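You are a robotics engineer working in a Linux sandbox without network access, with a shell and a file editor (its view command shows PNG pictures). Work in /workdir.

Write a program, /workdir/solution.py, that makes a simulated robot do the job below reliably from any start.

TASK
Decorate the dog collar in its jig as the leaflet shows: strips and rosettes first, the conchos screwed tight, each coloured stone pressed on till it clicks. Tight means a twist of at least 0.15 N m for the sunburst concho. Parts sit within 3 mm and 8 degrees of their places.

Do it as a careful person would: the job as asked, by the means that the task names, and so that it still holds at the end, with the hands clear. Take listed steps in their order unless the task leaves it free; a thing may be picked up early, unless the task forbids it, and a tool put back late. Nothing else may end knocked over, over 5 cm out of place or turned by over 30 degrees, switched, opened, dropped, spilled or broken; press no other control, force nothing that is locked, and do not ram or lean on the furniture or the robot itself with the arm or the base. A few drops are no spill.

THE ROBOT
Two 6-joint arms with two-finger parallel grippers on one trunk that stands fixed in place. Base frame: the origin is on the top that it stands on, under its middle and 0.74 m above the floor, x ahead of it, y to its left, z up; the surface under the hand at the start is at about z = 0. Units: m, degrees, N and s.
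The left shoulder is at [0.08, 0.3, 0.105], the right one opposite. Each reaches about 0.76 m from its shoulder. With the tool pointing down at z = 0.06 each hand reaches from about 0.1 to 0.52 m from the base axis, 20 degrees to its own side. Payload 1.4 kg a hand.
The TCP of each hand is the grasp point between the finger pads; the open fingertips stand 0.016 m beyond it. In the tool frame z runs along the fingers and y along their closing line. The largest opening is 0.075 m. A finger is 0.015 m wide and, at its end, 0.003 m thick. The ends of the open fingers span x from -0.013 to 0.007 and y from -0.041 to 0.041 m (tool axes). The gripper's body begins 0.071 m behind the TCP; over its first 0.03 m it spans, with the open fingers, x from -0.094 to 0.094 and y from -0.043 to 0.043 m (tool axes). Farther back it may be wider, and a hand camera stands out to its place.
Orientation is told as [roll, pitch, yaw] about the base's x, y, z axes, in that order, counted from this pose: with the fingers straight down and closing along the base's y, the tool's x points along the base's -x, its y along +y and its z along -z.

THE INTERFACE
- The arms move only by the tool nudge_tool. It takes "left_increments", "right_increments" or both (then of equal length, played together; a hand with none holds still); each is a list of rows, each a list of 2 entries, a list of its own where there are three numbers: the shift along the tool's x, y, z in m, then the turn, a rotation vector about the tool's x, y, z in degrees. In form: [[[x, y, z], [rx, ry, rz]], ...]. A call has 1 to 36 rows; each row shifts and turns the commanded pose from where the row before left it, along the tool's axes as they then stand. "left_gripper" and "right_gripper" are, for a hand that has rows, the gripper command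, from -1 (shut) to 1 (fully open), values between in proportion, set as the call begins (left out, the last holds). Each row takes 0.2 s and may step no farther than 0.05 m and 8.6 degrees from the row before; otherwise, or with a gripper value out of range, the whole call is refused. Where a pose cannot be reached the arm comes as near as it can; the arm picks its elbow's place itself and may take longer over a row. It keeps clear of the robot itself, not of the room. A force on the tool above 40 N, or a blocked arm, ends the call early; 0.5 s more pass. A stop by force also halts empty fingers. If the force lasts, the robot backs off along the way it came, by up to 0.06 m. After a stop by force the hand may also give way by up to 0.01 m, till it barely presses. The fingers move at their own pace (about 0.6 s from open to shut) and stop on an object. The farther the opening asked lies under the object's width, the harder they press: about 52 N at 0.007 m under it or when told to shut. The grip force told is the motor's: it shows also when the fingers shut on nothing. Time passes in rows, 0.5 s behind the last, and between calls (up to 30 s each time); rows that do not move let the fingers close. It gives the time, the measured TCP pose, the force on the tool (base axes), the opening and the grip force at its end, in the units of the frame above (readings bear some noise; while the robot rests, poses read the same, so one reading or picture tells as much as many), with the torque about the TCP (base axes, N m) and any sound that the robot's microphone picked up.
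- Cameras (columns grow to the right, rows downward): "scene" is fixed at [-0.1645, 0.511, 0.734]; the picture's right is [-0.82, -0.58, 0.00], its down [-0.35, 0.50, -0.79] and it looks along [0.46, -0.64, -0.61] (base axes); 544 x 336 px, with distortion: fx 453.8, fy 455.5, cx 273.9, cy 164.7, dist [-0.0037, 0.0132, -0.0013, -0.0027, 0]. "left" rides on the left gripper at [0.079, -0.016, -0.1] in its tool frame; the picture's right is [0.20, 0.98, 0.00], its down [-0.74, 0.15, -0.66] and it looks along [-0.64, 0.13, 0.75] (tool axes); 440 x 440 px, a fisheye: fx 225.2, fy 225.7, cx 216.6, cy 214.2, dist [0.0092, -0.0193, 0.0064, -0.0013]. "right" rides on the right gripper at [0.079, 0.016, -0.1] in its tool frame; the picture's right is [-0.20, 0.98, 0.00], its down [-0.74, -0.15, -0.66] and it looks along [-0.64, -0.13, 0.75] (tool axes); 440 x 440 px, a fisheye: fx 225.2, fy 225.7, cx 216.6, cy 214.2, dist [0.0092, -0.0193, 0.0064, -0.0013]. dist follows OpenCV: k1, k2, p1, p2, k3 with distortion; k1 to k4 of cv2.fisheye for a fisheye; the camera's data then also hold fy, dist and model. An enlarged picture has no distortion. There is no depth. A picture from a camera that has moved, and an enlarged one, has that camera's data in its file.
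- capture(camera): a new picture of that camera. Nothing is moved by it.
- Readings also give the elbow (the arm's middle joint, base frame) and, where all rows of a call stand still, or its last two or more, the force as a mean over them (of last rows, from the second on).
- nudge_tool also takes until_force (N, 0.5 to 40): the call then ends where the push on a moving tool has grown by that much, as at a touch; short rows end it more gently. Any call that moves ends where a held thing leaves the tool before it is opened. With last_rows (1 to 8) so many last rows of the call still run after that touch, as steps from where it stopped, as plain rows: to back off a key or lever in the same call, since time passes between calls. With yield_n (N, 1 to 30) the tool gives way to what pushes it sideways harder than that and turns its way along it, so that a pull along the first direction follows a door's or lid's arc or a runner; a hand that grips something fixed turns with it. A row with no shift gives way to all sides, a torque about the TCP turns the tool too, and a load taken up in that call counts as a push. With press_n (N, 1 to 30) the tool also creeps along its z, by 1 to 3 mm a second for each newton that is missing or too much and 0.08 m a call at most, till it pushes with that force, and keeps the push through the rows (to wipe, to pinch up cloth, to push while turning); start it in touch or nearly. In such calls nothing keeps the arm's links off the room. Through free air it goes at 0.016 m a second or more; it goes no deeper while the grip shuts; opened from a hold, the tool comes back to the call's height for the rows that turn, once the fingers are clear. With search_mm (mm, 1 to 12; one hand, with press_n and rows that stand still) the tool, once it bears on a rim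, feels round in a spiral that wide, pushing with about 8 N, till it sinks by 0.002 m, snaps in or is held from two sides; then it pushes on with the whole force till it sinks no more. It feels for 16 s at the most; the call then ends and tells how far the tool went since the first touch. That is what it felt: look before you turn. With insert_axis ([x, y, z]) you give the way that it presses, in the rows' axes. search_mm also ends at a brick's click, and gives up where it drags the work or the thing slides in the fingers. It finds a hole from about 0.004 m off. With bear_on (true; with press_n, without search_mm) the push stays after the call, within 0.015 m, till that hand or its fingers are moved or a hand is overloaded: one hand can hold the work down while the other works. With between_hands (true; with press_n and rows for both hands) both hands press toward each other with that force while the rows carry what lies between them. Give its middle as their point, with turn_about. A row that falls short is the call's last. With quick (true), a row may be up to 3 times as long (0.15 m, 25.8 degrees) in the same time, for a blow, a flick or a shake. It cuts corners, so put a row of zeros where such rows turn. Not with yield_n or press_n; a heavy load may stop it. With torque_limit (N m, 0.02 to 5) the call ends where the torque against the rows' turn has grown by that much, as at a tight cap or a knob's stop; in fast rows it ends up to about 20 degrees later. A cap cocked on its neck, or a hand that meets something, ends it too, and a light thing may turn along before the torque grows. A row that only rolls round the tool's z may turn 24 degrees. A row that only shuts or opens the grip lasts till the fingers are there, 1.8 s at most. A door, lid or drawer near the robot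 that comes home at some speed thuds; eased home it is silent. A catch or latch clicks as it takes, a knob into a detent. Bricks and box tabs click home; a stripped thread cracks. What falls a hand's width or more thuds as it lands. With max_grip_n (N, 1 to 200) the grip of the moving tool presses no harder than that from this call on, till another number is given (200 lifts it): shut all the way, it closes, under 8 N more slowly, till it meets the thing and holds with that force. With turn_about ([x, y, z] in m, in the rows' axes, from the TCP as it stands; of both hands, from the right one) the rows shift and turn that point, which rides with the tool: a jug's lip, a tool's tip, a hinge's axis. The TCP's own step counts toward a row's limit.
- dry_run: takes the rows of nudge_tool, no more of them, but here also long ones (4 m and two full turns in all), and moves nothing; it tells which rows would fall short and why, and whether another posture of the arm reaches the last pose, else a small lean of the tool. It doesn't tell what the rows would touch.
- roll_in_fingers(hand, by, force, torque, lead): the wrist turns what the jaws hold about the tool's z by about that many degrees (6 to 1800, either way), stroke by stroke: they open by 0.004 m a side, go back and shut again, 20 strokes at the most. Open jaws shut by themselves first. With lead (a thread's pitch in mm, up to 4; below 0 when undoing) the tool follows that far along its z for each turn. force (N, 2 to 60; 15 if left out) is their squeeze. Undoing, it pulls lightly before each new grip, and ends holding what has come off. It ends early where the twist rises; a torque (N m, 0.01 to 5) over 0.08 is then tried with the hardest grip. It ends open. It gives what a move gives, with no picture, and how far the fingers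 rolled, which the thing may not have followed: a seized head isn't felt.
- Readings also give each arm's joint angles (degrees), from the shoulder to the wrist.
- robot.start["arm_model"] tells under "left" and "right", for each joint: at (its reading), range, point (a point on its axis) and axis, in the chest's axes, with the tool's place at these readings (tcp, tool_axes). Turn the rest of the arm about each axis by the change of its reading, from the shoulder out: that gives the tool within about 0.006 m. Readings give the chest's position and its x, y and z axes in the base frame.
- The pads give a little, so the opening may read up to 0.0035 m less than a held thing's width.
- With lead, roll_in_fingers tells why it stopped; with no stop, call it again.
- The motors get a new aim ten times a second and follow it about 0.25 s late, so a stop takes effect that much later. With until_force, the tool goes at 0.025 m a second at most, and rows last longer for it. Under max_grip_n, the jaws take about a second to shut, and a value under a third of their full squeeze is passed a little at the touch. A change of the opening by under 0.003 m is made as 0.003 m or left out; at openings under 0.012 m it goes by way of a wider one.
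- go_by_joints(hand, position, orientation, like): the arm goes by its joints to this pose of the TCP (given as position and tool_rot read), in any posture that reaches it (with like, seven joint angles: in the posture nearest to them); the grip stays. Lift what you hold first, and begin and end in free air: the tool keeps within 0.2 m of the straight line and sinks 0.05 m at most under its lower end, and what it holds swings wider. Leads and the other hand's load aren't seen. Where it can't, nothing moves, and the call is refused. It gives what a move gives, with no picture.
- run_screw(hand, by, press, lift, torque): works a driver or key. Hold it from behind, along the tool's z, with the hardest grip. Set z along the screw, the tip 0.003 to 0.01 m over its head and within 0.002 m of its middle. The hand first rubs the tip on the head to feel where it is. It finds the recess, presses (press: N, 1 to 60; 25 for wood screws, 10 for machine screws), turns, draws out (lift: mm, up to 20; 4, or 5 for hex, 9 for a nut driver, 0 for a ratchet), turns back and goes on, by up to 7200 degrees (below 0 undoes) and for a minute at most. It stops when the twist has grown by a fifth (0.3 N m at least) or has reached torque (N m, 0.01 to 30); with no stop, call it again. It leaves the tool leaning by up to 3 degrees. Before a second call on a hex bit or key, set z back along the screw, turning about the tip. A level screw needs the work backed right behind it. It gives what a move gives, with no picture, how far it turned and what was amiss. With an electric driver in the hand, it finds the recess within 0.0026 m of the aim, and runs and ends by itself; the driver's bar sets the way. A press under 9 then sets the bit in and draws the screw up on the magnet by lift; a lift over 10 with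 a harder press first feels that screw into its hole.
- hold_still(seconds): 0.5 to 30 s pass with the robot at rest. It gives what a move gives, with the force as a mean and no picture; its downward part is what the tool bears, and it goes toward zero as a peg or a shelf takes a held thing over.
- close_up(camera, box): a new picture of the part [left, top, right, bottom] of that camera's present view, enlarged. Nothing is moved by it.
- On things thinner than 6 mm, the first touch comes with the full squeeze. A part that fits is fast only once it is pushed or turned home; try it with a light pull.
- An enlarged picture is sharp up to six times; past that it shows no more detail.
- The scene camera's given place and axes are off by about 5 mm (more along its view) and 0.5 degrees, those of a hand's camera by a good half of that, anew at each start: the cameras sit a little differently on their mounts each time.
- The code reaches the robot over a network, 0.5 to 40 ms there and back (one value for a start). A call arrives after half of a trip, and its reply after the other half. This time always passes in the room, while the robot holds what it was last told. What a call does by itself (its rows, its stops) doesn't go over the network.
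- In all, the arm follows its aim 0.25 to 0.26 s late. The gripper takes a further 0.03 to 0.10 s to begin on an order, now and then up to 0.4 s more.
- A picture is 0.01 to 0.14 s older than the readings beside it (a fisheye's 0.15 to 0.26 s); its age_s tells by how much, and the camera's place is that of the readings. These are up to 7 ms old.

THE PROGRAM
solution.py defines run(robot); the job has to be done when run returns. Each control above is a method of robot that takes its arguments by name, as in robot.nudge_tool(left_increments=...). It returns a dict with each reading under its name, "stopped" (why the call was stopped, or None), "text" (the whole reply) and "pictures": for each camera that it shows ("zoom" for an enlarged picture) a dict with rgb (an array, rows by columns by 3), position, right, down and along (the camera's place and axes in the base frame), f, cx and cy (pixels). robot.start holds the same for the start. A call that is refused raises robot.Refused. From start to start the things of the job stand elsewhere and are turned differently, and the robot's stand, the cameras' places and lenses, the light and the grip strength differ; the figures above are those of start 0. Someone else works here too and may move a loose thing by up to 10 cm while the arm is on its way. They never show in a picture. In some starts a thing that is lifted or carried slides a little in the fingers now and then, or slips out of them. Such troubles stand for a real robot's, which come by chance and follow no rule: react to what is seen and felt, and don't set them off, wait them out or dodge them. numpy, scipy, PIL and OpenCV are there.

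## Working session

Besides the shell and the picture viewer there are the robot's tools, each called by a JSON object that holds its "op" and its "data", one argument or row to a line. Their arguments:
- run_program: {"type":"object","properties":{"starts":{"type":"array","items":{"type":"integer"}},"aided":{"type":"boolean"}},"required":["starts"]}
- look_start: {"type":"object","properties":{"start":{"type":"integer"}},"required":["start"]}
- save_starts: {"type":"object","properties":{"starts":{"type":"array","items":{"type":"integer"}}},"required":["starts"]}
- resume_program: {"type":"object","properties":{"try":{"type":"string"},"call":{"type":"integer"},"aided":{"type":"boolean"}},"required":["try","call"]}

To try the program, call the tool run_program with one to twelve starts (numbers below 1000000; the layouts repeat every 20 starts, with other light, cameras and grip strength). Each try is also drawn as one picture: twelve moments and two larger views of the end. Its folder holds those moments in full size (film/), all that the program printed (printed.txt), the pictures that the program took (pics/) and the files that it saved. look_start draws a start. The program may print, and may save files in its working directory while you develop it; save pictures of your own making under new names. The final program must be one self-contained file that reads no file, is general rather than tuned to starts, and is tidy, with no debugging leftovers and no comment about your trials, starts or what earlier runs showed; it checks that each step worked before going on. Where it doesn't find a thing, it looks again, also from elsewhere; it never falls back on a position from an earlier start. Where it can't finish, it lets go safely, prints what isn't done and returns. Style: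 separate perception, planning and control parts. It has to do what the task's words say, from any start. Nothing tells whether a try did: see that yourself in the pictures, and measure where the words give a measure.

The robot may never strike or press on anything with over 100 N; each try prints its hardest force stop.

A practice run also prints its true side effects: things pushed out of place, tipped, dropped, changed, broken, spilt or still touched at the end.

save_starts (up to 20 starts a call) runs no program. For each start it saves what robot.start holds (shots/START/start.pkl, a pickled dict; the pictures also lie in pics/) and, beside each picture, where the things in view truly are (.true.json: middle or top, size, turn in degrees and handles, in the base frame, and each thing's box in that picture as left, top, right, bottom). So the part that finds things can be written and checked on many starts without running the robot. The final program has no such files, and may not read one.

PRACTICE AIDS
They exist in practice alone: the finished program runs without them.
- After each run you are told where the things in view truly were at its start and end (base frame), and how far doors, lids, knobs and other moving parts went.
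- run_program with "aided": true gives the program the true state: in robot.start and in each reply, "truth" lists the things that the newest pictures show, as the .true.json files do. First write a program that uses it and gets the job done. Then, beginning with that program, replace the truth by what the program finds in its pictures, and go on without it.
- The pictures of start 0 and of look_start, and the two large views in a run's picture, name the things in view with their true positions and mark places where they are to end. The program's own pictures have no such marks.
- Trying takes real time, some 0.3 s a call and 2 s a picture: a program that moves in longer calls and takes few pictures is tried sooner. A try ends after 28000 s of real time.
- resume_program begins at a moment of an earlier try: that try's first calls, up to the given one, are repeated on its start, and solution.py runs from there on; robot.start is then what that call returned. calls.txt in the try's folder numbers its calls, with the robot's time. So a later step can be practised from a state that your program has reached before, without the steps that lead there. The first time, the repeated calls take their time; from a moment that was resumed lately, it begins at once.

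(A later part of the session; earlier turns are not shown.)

View /workdir/pics/m1.png

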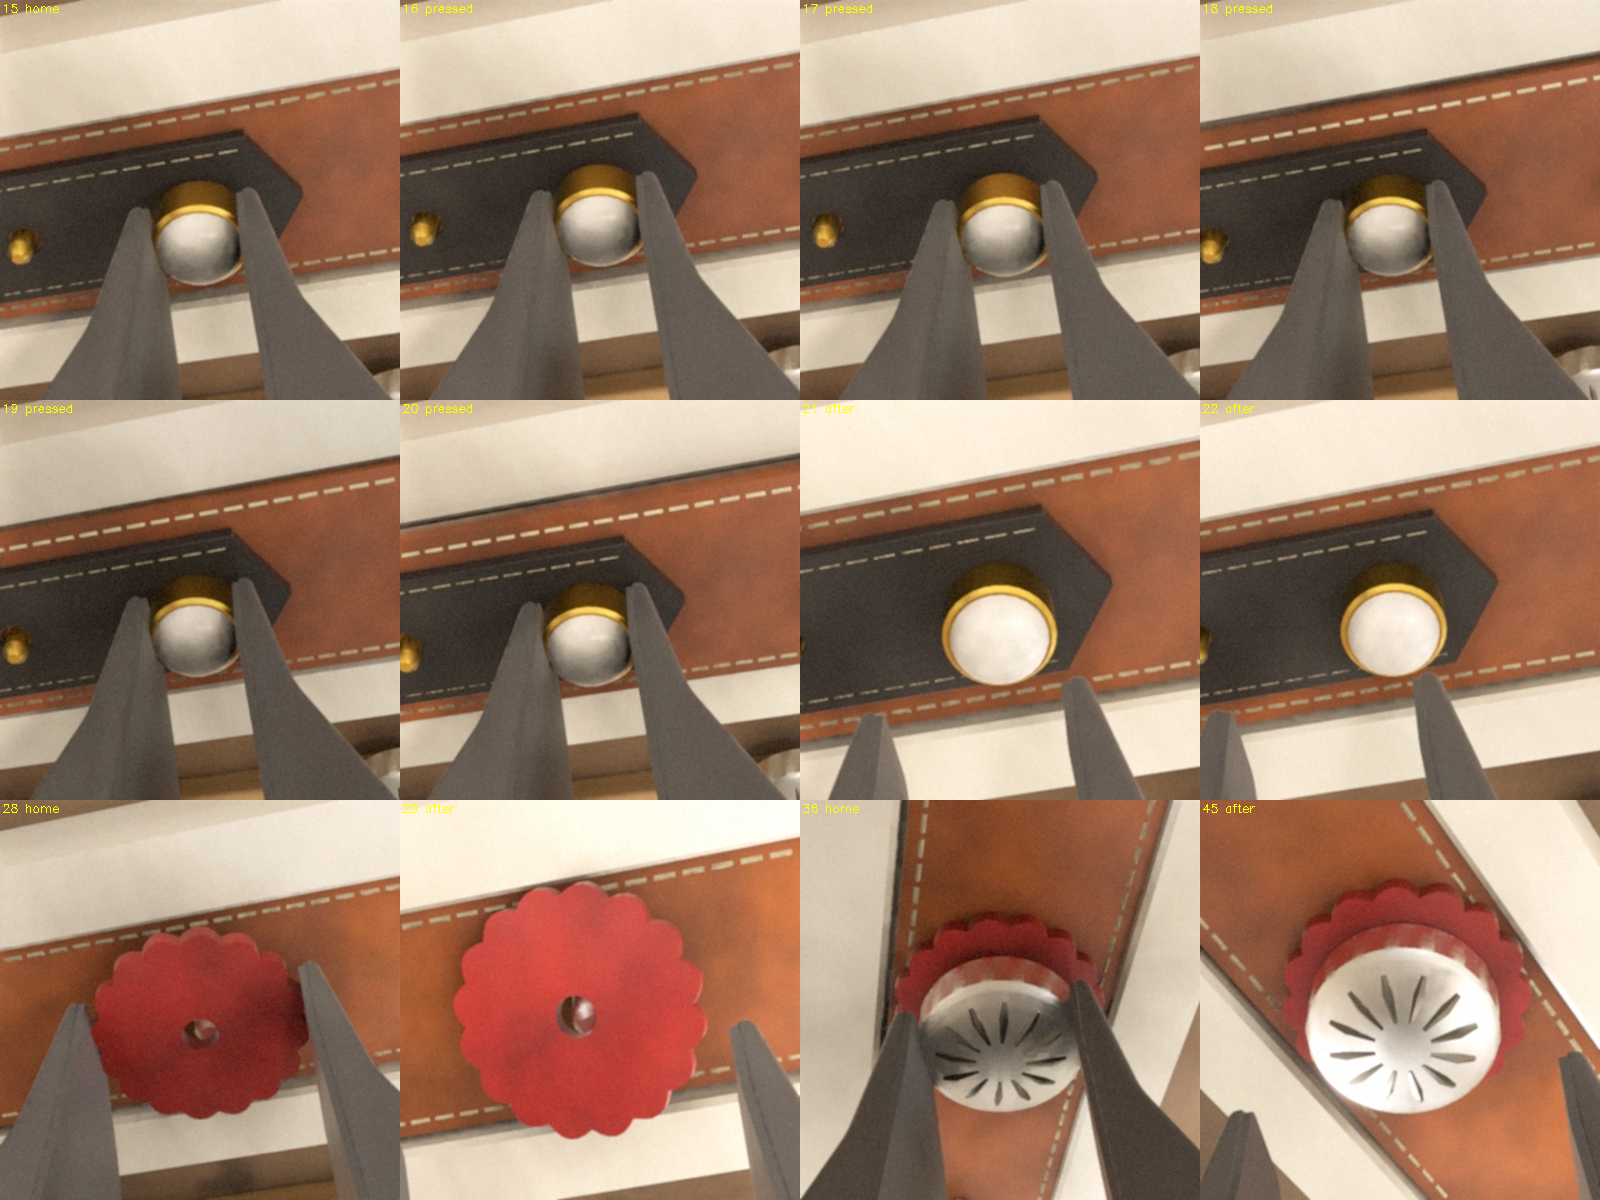

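```bash
cd /workdir; ls; ls src dev runs; wc -l src/*; cat src/a_base.py
```

```text
build.sh
dev
mont.py
pics
runs
shots
solution.py
src
start0
truth20.txt
verbose.txt
dev:
an1.py
ba.py
ba2.pkl
ba2.py
ba3.pkl
ba3.py
ba4.pkl
ba4.py
ba5.pkl
ba5.py
ba6.pkl
ba6.py
ba7.py
common.py
e1.py
e2.py
e3.py
e4.py
e5.py
e6.py
fing.py
fing2.py
fing3.py
harness.py
kin.py
lib0.py
lib1.py
n10.pkl
o1.py
o2.py
ortho0.py
plot.py
stiff.py
strips.pkl
t1.py
t10.py
t11.py
t12.py
t13.py
t2.py
t3.py
t4.py
t5.py
t6.py
t7.py
t8.py
t9.py
v1.py

runs:
002_start4
003_start1
004_start0
005_start22
005_start24
005_start26
005_start28
005_start31
005_start33
005_start35
005_start37
006_start24
006_start28
006_start31
007_start0
007_start24
008_start24
009_start22
009_start24
009_start28
009_start31
009_start33
009_start35
010_start24
010_start26
010_start33
011_start0
012_start2
012_start20
013_start2
013_start20
014_start2
014_start20

src:
a_base.py
b_shapes.py
c_picture.py
f_hand.py
  179 src/a_base.py
  338 src/b_shapes.py
  356 src/c_picture.py
  158 src/f_hand.py
 1031 total
"""Decorates the dog collar in its jig: strips, rosettes, conchos, stones.

The file has five parts: geometry, the shapes of the things, perception, planning and
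control. All poses are 4 x 4 matrices in the bench frame, whose origin lies on the table
under the collar's middle post, with y along the collar toward the buckle and z up.
"""
from dataclasses import dataclass, field

import cv2
import numpy as np
from scipy.ndimage import gaussian_filter1d
from scipy.spatial import ConvexHull
from scipy.spatial.transform import Rotation

# ======================================================================================
# Geometry
# ======================================================================================

MM = 0.001
DEG = np.pi / 180
UP = np.array([0.0, 0.0, 1.0])
TOOL_DOWN = np.diag([-1.0, 1.0, -1.0])
HANDS = ("right", "left")


def unit(vectors):
    vectors = np.asarray(vectors, float)
    return vectors / np.maximum(np.linalg.norm(vectors, axis=-1, keepdims=True), 1e-12)


def rotation(vector):
    return cv2.Rodrigues(np.asarray(vector, float))[0]


def rotation_vector(matrix):
    return Rotation.from_matrix(matrix).as_rotvec()


def pose(position=(0, 0, 0), axes=np.eye(3)):
    result = np.eye(4)
    result[:3, :3], result[:3, 3] = axes, position
    return result


def inverse(frame):
    return pose(-frame[:3, :3].T @ frame[:3, 3], frame[:3, :3].T)


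def apply(frame, points):
    return np.asarray(points) @ frame[:3, :3].T + frame[:3, 3]


def shifted(frame, shift):
    return pose(shift) @ frame


def motion(twist, pivot):
    """The rigid motion that turns by twist[3:] about the pivot and shifts by twist[:3]."""
    turn = rotation(twist[3:])
    return pose(pivot + twist[:3] - turn @ pivot, turn)


def twist_of(frame, pivot):
    return np.r_[apply(frame, pivot) - pivot, rotation_vector(frame[:3, :3])]


def difference(goal, frame):
    return twist_of(goal @ inverse(frame), frame[:3, 3])


def angle_between(a, b):
    return float(np.arccos(np.clip(unit(a) @ unit(b), -1, 1)))


def turn_onto(a, b):
    """The smallest rotation that brings direction a to direction b."""
    axis = np.cross(a, b)
    if np.linalg.norm(axis) < 1e-9:
        axis = np.cross(a, [0.6, 0.8, 0.01])
    return rotation(unit(axis) * angle_between(a, b))


def yaw_of(frame):
    return float(np.arctan2(frame[1, 0], frame[0, 0]))


def wrapped(angle, period=2 * np.pi):
    return (angle + period / 2) % period - period / 2


def circle(radius, height, count, phase=0.0):
    angles = phase + np.arange(count) * 2 * np.pi / count
    return np.c_[radius * np.cos(angles), radius * np.sin(angles), np.full(count, height)]


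def spread(shift, turn):
    """A diagonal covariance of a twist from its standard deviations."""
    return np.diag(np.r_[np.broadcast_to(shift, 3), np.broadcast_to(turn, 3)] ** 2)


class Chain:
    """The forward and inverse kinematics of one arm, as its readings tell them."""

    JOINTS = [0, 1, 3, 4, 5, 6]

    def __init__(self, start, hand):
        model = start["arm_model"][hand]
        chest = np.array([0.0, 0.0, start["chest position"][2]])
        self.rest = np.array(model["at"])[self.JOINTS] * DEG
        self.limits = np.array(model["range"])[self.JOINTS] * DEG
        self.points = np.array(model["point"])[self.JOINTS] + chest
        self.axes = unit(np.array(model["axis"])[self.JOINTS])
        left, _, right = np.linalg.svd(np.array(model["tool_axes"]).T)
        self.tool = pose(model["tcp"] + chest, left @ right)

    def solve(self, joints):
        """The tool's pose, and the axis and a point on the axis of each joint."""
        turn, shift = np.eye(3), np.zeros(3)
        axes, points = np.empty((6, 3)), np.empty((6, 3))
        for i, angle in enumerate(joints - self.rest):
            axes[i], points[i] = turn @ self.axes[i], turn @ self.points[i] + shift
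            turn = turn @ rotation(self.axes[i] * angle)
            shift = points[i] - turn @ self.points[i]
        return pose(shift, turn) @ self.tool, axes, points

    def forward(self, joints):
        return self.solve(joints)[0]

    def jacobian(self, joints):
        tool, axes, points = self.solve(joints)
        return np.vstack([np.cross(axes, tool[:3, 3] - points).T, axes.T])

    def guess(self, goal):
        """An elbow-up posture that faces the goal."""
        reach = goal[:2, 3] - self.points[0, :2]
        heading = np.arctan2(reach[1], reach[0])
        roll = wrapped(yaw_of(goal @ pose(axes=TOOL_DOWN)) - heading)
        signs = np.sign(self.axes[:, 2])
        return np.array([heading * signs[0], 0.5, 1.6, 1.0, np.pi / 2, roll * signs[5]])

    def backward(self, goal, joints=None):
        """The joint angles that reach the goal, or None; the limits are not checked."""
        joints = np.array(self.guess(goal) if joints is None else joints)
        for _ in range(25):
            tool, axes, points = self.solve(joints)
            error = np.r_[goal[:3, 3] - tool[:3, 3],
                          cv2.Rodrigues(goal[:3, :3] @ tool[:3, :3].T)[0].ravel()]
            if np.abs(error).max() < 2e-5:
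                return joints
            jacobian = np.vstack([np.cross(axes, tool[:3, 3] - points).T, axes.T])
            step = np.linalg.solve(jacobian.T @ jacobian + 1e-6 * np.eye(6), jacobian.T @ error)
            joints += step * min(1.0, 0.5 / np.abs(step).max())
        return None

    def margin(self, joints):
        """How far the posture keeps from the nearest joint limit."""
        return min((joints - self.limits[:, 0]).min(), (self.limits[:, 1] - joints).min())


class Hull:
    """A convex solid."""

    def __init__(self, corners):
        self.corners = np.asarray(corners, float)
        planes = np.unique(ConvexHull(self.corners).equations.round(7), axis=0)
        self.normals, self.offsets = planes[:, :3], planes[:, 3]

    def distance(self, points):
        """At most the distance of each point from the solid; below zero inside it."""
        return (points @ self.normals.T + self.offsets).max(axis=1)

    def hides(self, eye, points, margin=0.0):
        """Whether the solid, grown by the margin, lies between the eye and each point."""
        height = self.normals @ eye + self.offsets - margin
        rate = (points - eye) @ self.normals.T
        crossing = -height / np.where(np.abs(rate) < 1e-12, 1e-12, rate)
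        enters = np.where(rate < 0, crossing, 0).max(axis=1)
        leaves = np.where(rate >= 0, crossing, 1).min(axis=1)
        return np.maximum(enters, 0) < np.minimum(leaves, 1)
```

```bash
cd /workdir; cat src/b_shapes.py
```

```text
# ======================================================================================
# The shapes of the things
# ======================================================================================

# Weights of red, green and blue whose sum falls where one leaves a thing of that colour.
BRIGHT = np.array([0.3, 0.4, 0.3])
DARK = np.array([-0.6, -0.3, -0.1])
WOOD = np.array([0.6, 0.4, 0.0])
BRASS = np.array([0.3, 0.1, -1.1])
TINTS = {"red": np.array([0.5, -1.0, 0.5]), "blue": np.array([-0.6, 0.0, 0.6]),
         "teal": np.array([-0.8, 0.4, 0.4]), "white": np.array([0.0, 0.0, 1.0]),
         "silver": np.array([0.0, 0.0, 1.0]), "black": DARK}


class Edges:
    """Points on edges, each with the edge's direction, its outer side and its colour."""

    def __init__(self, points, along, outward, colour):
        self.points = np.asarray(points, float).reshape(-1, 3)
        self.along, self.outward, self.colour = (
            np.broadcast_to(np.asarray(value, float), self.points.shape)
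            for value in (along, outward, colour))

    def __len__(self):
        return len(self.points)

    def __add__(self, other):
        return Edges(*(np.vstack(pair) for pair in zip(self.columns(), other.columns())))

    def __getitem__(self, chosen):
        return Edges(*(column[chosen] for column in self.columns()))

    def columns(self):
        return self.points, self.along, self.outward, self.colour

    def moved(self, frame):
        turn = frame[:3, :3].T
        return Edges(apply(frame, self.points), self.along @ turn, self.outward @ turn,
                     self.colour)

    def facing(self, eye, normals):
        return ((eye - self.points) * normals).sum(1) > 0

    @staticmethod
    def join(parts):
        return Edges(*(np.vstack(column) for column in zip(*(p.columns() for p in parts))))

    @staticmethod
    def line(start, end, outward, colour, count, spare=0.08):
        start, end = np.asarray(start, float), np.asarray(end, float)
        shares = np.linspace(spare, 1 - spare, count)[:, None]
        return Edges(start + shares * (end - start), unit(end - start), outward, colour)

    @staticmethod
    def polygon(corners, colour, spacing, inward=False):
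        """The sides of a level polygon whose corners run anticlockwise."""
        sides = []
        for start, end in zip(corners, np.roll(corners, -1, axis=0)):
            length = np.linalg.norm(end - start)
            outward = np.cross(unit(end - start), -UP if inward else UP)
            sides.append(Edges.line(start, end, outward, colour, int(length / spacing) + 1,
                                    min(0.25, 0.6 * spacing / length)))
        return Edges.join(sides)

    @staticmethod
    def ring(radius, height, colour, count, inward=False):
        radial = circle(1.0, 0.0, count)
        return Edges(circle(radius, height, count), np.cross(UP, radial),
                     -radial if inward else radial, colour)

    @staticmethod
    def seams(x, ys, z, width, length, colour):
        """Two rows of stitches along y; the width and length are half those of a stitch."""
        outward = circle(1.0, 0.0, 4)
        stitch = Edges(outward * [width, length, 0], np.cross(UP, outward), outward, colour)
        return Edges.join([stitch.moved(pose([side * x, y, z])) for side in (-1, 1) for y in ys])

    @staticmethod
    def flanks(radius, bottom, top, eye, colour, count):
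        """The two lines along which an upright cylinder turns away from the eye."""
        heading = np.arctan2(eye[1], eye[0])
        aside = np.arccos(min(1.0, radius / np.hypot(eye[0], eye[1])))
        radials = [np.array([np.cos(a), np.sin(a), 0]) for a in (heading - aside, heading + aside)]
        return Edges.join([Edges.line(radius * radial + bottom * UP, radius * radial + top * UP,
                                      radial, colour, count, 0.15) for radial in radials])


def rectangle(xs, ys, z):
    return np.array([[xs[0], ys[0], z], [xs[1], ys[0], z], [xs[1], ys[1], z], [xs[0], ys[1], z]])


def within(points, box, grown=0.0):
    xs, ys = box[:2]
    return ((points[..., 0] > xs[0] - grown) & (points[..., 0] < xs[1] + grown)
            & (points[..., 1] > ys[0] - grown) & (points[..., 1] < ys[1] + grown))


class Gripper:
    """The hand in the tool's frame. A finger's corners are told from its pad outward."""

    TIP = 16 * MM
    FULL_OPENING = 75 * MM
    PAD_NEAR, PAD_FAR, PAD_SLANT, NAIL, OUTER, KINK, SHANK = np.array([
        [5.5, 0, 16], [-5.0, 0, 16.2], [-20.1, 0, -0.4], [5.5, 1.47, 16.24],
        [5.83, 3.2, 15], [6.0, 7.4, -9.7], [6.14, 13.0, -24.2]]) * MM
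    END = np.array([[6, 0, 16.2], [6, 3, 16.2], [-5, 0, 16.2], [-5, 3, 16.2], [6, 0, -10],
                    [6, 7.4, -10], [-29, 0, -10], [-29, 6, -10]]) * MM
    ROOT = np.array([[6, 0, -10], [6, 7.4, -10], [-29, 0, -10], [-29, 6, -10], [8, 0, -72],
                     [8, 28, -72], [8, 27, -55], [-80, 0, -72], [-80, 20, -72]]) * MM
    BODY = Hull([[x, y, z] for x in (-0.094, 0.02) for y in (-0.06, 0.06) for z in (-0.062, -0.25)])
    cache = {}

    @classmethod
    def fingers(cls, opening):
        key = round(opening / (0.2 * MM))
        if key not in cls.cache:
            cls.cache[key] = [Hull((corners + [0, opening / 2, 0]) * [1, side, 1])
                              for corners in (cls.END, cls.ROOT) for side in (-1, 1)]
        return cls.cache[key]

    @classmethod
    def edges(cls, opening, eye):
        parts = []
        for side in (-1, 1):
            lines = [(cls.OUTER, cls.KINK, [0, 1, 0], 12), (cls.KINK, cls.SHANK, [0, 1, 0], 8),
                     (cls.NAIL - [0, 0.3 * MM, 0], cls.NAIL + [0, 0.3 * MM, 0], UP, 5)]
            if side * eye[1] < opening / 2 - 3 * MM:
                lines += [(cls.PAD_NEAR, cls.PAD_FAR, [0, -1, 0], 8),
                          (cls.PAD_FAR, cls.PAD_SLANT, [0, -1, 0], 12)]
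            mirror, out = np.array([1, side, 1]), np.array([0, opening / 2, 0])
            parts += [Edges.line((start + out) * mirror, (end + out) * mirror, outward * mirror,
                                 DARK, count, 0.12) for start, end, outward, count in lines]
        return Edges.join(parts)


def prism_outline(top, bottom, eye):
    """The outline of a prism from the edges of its top and bottom faces."""
    wall_shows = top.facing(eye, top.outward)
    if eye[2] < bottom.points[0, 2]:
        wall_shows = ~wall_shows
    return top[~wall_shows] + bottom[wall_shows]


class Bench:
    """The jig and the board beside it: their spans in x and y, and their tops."""

    JIG = ((-0.0341, 0.0341), (-0.2833, 0.2577), 0.0166)
    TROUGH = ((-0.020, 0.020), (-0.2713, 0.2457), 0.0166)
    BOARD = ((0.0601, 0.1699), (-0.255, 0.2344), 0.008)
    PEGS = {(0.085, -0.215): (170, 30, 35), (0.085, 0.075): (30, 140, 140),
            (0.085, 0.195): (30, 140, 140)}

    def __init__(self):
        self.jig = Edges.polygon(rectangle(*self.JIG), BRIGHT, 4 * MM)
        self.foot = Edges.polygon(rectangle(*self.JIG[:2], 0.0), BRIGHT, 4 * MM)
        self.trough = Edges.polygon(rectangle(*self.TROUGH), BRIGHT, 4 * MM, inward=True)
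        self.board = Edges.polygon(rectangle(*self.BOARD), WOOD, 4 * MM)

    def edges(self, eye):
        towards = eye - self.jig.points
        wall = (towards * self.jig.outward).sum(1) / towards[:, 2]
        return (self.jig[(wall < 0) | (wall > 0.35)] + self.foot[wall > 0.35] + self.board
                + self.trough[~self.trough.facing(eye, self.trough.outward)])

    @classmethod
    def height(cls, points, grown=0.0):
        return np.select([within(points, cls.JIG, grown), within(points, cls.BOARD, grown)],
                         [cls.JIG[2], cls.BOARD[2]], 0.0)

    @classmethod
    def paint(cls, points):
        """The rough colours of the bench seen from above, with the rosettes on their pegs."""
        places = [np.linalg.norm(points[..., :2] - peg, axis=-1) < 0.017 for peg in cls.PEGS]
        places += [within(points, box) for box in (cls.TROUGH, cls.JIG, cls.BOARD)]
        colours = [*cls.PEGS.values(), (140, 68, 42), (220, 215, 200), (195, 145, 75)]
        return np.select([place[..., None] for place in places], np.array(colours),
                         np.array([105, 80, 58])).astype(np.float32)


class Pin:
    """A pin or post on the collar; above its neck it is chamfered."""

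    def __init__(self, y, radius, neck, top, colour):
        self.y, self.radius, self.neck, self.top, self.colour = y, radius, neck, top, colour

    def edges(self, eye):
        eye = eye - [0, self.y, 0]
        foot, neck = (Edges.ring(self.radius, z, self.colour, 16) for z in (Collar.TOP, self.neck))
        nearness = foot.outward @ unit(eye * [1, 1, 0])
        edges = (Edges.flanks(self.radius, Collar.TOP, self.neck, eye, self.colour, 6)
                 + foot[nearness > 0.3] + neck[(nearness < -0.1) & (nearness > -0.8)])
        return edges.moved(pose([0, self.y, 0]))


class Collar:
    """The strap in the jig, with its pins, posts and two rows of stitches."""

    TOP = 14.3 * MM
    PIN = (1.96 * MM, 20.0 * MM, 22.2 * MM, np.array([-0.25, 1.0, -1.0]))
    POST = (2.54 * MM, 20.95 * MM, 22.8 * MM, TINTS["silver"])
    PINS = (-0.160, -0.128, -0.096, 0.096, 0.128, 0.160)
    POSTS = (-0.054, 0.0, 0.054)

    def __init__(self):
        self.pins = ([Pin(y, *self.PIN) for y in self.PINS]
                     + [Pin(y, *self.POST) for y in self.POSTS])
        self.stitches = Edges.seams(16.47 * MM, (1.55 + 4.01 * np.arange(-52, 45)) * MM, 14.35 * MM,
                                    0.39 * MM, 1.49 * MM, np.array([-0.3, 0.6, 0.6]))

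    def edges(self, eye):
        return Edges.join([self.stitches] + [pin.edges(eye) for pin in self.pins])


class Stone:
    """A brass cup with a coloured dome. Every part's frame has z up from its underside."""

    name = "stone"
    RADIUS, BEZEL, SHOULDER, HEIGHT = 8 * MM, 7.15 * MM, 7.78 * MM, 12.15 * MM
    DOME, DOME_CENTRE, HOLE = 6.89 * MM, 7.72 * MM, 2.4 * MM
    period = 0.0

    def __init__(self, colour):
        self.colour = colour
        self.semi_axes = np.array([self.DOME, self.DOME, self.HEIGHT - self.DOME_CENTRE])
        rings = [circle(np.cos(a), np.sin(a), 16) for a in np.linspace(0, 1.4, 5)]
        self.dome = Hull(np.vstack(rings) * self.semi_axes + self.DOME_CENTRE * UP)
        self.cup = Hull(np.vstack([circle(self.RADIUS, z, 24) for z in (0, self.BEZEL)]))
        self.solid = Hull(np.vstack([self.cup.corners, self.dome.corners]))

    def dome_edges(self, eye):
        centre, tint = self.DOME_CENTRE * UP, TINTS[self.colour]
        scaled = (eye - centre) / self.semi_axes
        near = 1 / np.linalg.norm(scaled)
        rim = Edges.ring(np.sqrt(1 - near ** 2), near, tint, 48)
        rim = rim.moved(pose(axes=turn_onto(UP, scaled)))
        rim = Edges(centre + rim.points * self.semi_axes, rim.along * self.semi_axes,
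                    unit(rim.outward / self.semi_axes), tint)
        rise = (self.SHOULDER - self.DOME_CENTRE) / self.semi_axes[2]
        foot = Edges.ring(self.DOME * np.sqrt(1 - rise ** 2), self.SHOULDER, tint, 48)
        foot = foot[foot.facing(eye, (foot.points - centre) / self.semi_axes ** 2)]
        edges = rim[rim.points[:, 2] > self.SHOULDER] + foot
        return edges[~self.cup.hides(eye, edges.points, -0.1 * MM)]

    def edges(self, eye):
        bezel = Edges.ring(self.RADIUS, self.BEZEL, BRASS, 40)
        base = Edges.ring(self.RADIUS, 0.0, BRASS, 40)
        wall = bezel.facing(eye, bezel.outward)
        cup = Edges.flanks(self.RADIUS, 0.0, self.BEZEL, eye, BRASS, 5)
        if eye[2] > 0:
            cup += base[wall] + bezel[~wall] + Edges(bezel.points, bezel.along, -UP, WOOD)[wall]
        else:
            cup += (Edges.ring(self.RADIUS, 0.0, np.array([0.5, 0.5, -1.0]), 40)
                    + Edges.ring(self.HOLE, 0.0, WOOD, 16, inward=True))
        return self.dome_edges(eye) + cup[~self.dome.hides(eye, cup.points, 0.3 * MM * (eye[2] > 0))]


class Concho:
    """A silver disc with twelve dark rays on its shallow dome."""

    name = "concho"
    RADIUS, RIM, SHOULDER, HEIGHT, HOLE = 13.5 * MM, 13.52 * MM, 7.6 * MM, 11 * MM, 2.5 * MM
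    RAY = (2.69 * MM, 8.23 * MM, 11.81 * MM, 0.83 * MM)
    RAY_HEIGHTS = (11.13 * MM, 10.12 * MM, 8.47 * MM)
    period = np.pi / 6

    def __init__(self, colour="silver"):
        self.colour = colour
        self.solid = Hull(np.vstack([circle(self.RADIUS, 0, 24), circle(4 * MM, self.HEIGHT, 8),
                                     circle(self.RADIUS, self.SHOULDER, 24)]))
        (inner, middle, outer, width), heights = self.RAY, self.RAY_HEIGHTS
        ray = Edges.join([Edges.line([end, 0.15 * side * width, z], [middle, side * width, heights[1]],
                                     [0, side, 0], DARK, 2, 0.3)
                          for end, z in ((inner, heights[0]), (outer, heights[2]))
                          for side in (-1, 1)])
        self.rays = Edges.join([ray.moved(pose(axes=rotation(k * self.period * UP)))
                                for k in range(12)])

    def edges(self, eye):
        silver = TINTS["silver"]
        if eye[2] < 0:
            return (Edges.ring(self.RADIUS, 0.0, silver, 60)
                    + Edges.ring(self.HOLE, 0.0, silver, 16, inward=True))
        return self.rays + Edges.ring(self.RIM, self.SHOULDER, silver, 72)


class Rosette:
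    """A leather disc with sixteen scallops."""

    name = "rosette"
    RADIUS, SCALLOP, HEIGHT, HOLE = 18.27 * MM, 1.55 * MM, 3 * MM, 2.95 * MM
    period = np.pi / 8

    def __init__(self, colour):
        self.colour = colour
        self.solid = Hull(np.vstack([circle(self.RADIUS, z, 16) for z in (0, self.HEIGHT)]))
        angles = (np.arange(16)[:, None] + np.linspace(-0.34, 0.34, 5)).ravel() * self.period
        points, ahead = self.border(angles), self.border(angles + 1e-4)
        along = unit(ahead - points)
        self.bottom = Edges(points, along, np.cross(along, UP), TINTS[colour])
        self.top = self.bottom.moved(pose(self.HEIGHT * UP))

    def border(self, angles):
        radii = self.RADIUS - self.SCALLOP * (1 - np.abs(np.cos(8 * angles)))
        return np.c_[radii * np.cos(angles), radii * np.sin(angles), 0 * angles]

    def edges(self, eye):
        hole = Edges.ring(self.HOLE, self.HEIGHT * (eye[2] > 0), TINTS[self.colour], 16, True)
        edges = prism_outline(self.top, self.bottom, eye)
        clear = np.abs((unit(eye * [1, 1, 0]) * unit(edges.points * [1, 1, 0])).sum(1)) > 0.35
        return edges[clear | (np.abs(edges.points[:, 2] - self.HEIGHT * (eye[2] > 0)) < 1e-6)] + hole


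class Strip:
    """A black leather strip along y with pointed ends and three holes."""

    name = "strip"
    RADIUS, SIDE, POINT, HEIGHT = 12.86 * MM, 40.8 * MM, 49.15 * MM, 3 * MM
    HOLE, PITCH = 2.96 * MM, 32 * MM
    period = np.pi

    def __init__(self, colour="black"):
        self.colour = colour
        half = np.array([[self.RADIUS, -self.SIDE, 0], [self.RADIUS, self.SIDE, 0],
                         [0, self.POINT, 0]])
        self.bottom = Edges.polygon(np.vstack([half, -half]), DARK, 2 * MM)
        self.top = self.bottom.moved(pose(self.HEIGHT * UP))
        self.solid = Hull(np.vstack([half, -half, half + self.HEIGHT * UP, self.HEIGHT * UP - half]))
        self.holes = [Edges.join([Edges.ring(self.HOLE, z, DARK, 10, True).moved(pose([0, y, 0]))
                                  for y in (-self.PITCH, 0, self.PITCH)]) for z in (self.HEIGHT, 0)]
        self.stitches = Edges.seams(10.8 * MM, 4.01 * MM * np.arange(-9.5, 10), self.HEIGHT,
                                    0.39 * MM, 1.49 * MM, 2 * BRIGHT)

    def edges(self, eye):
        holes = prism_outline(*self.holes, eye)
        across = np.abs((unit((eye - holes.points) * [1, 1, 0]) * holes.outward).sum(1))
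        return prism_outline(self.top, self.bottom, eye) + holes[across > 0.6] + self.stitches
```

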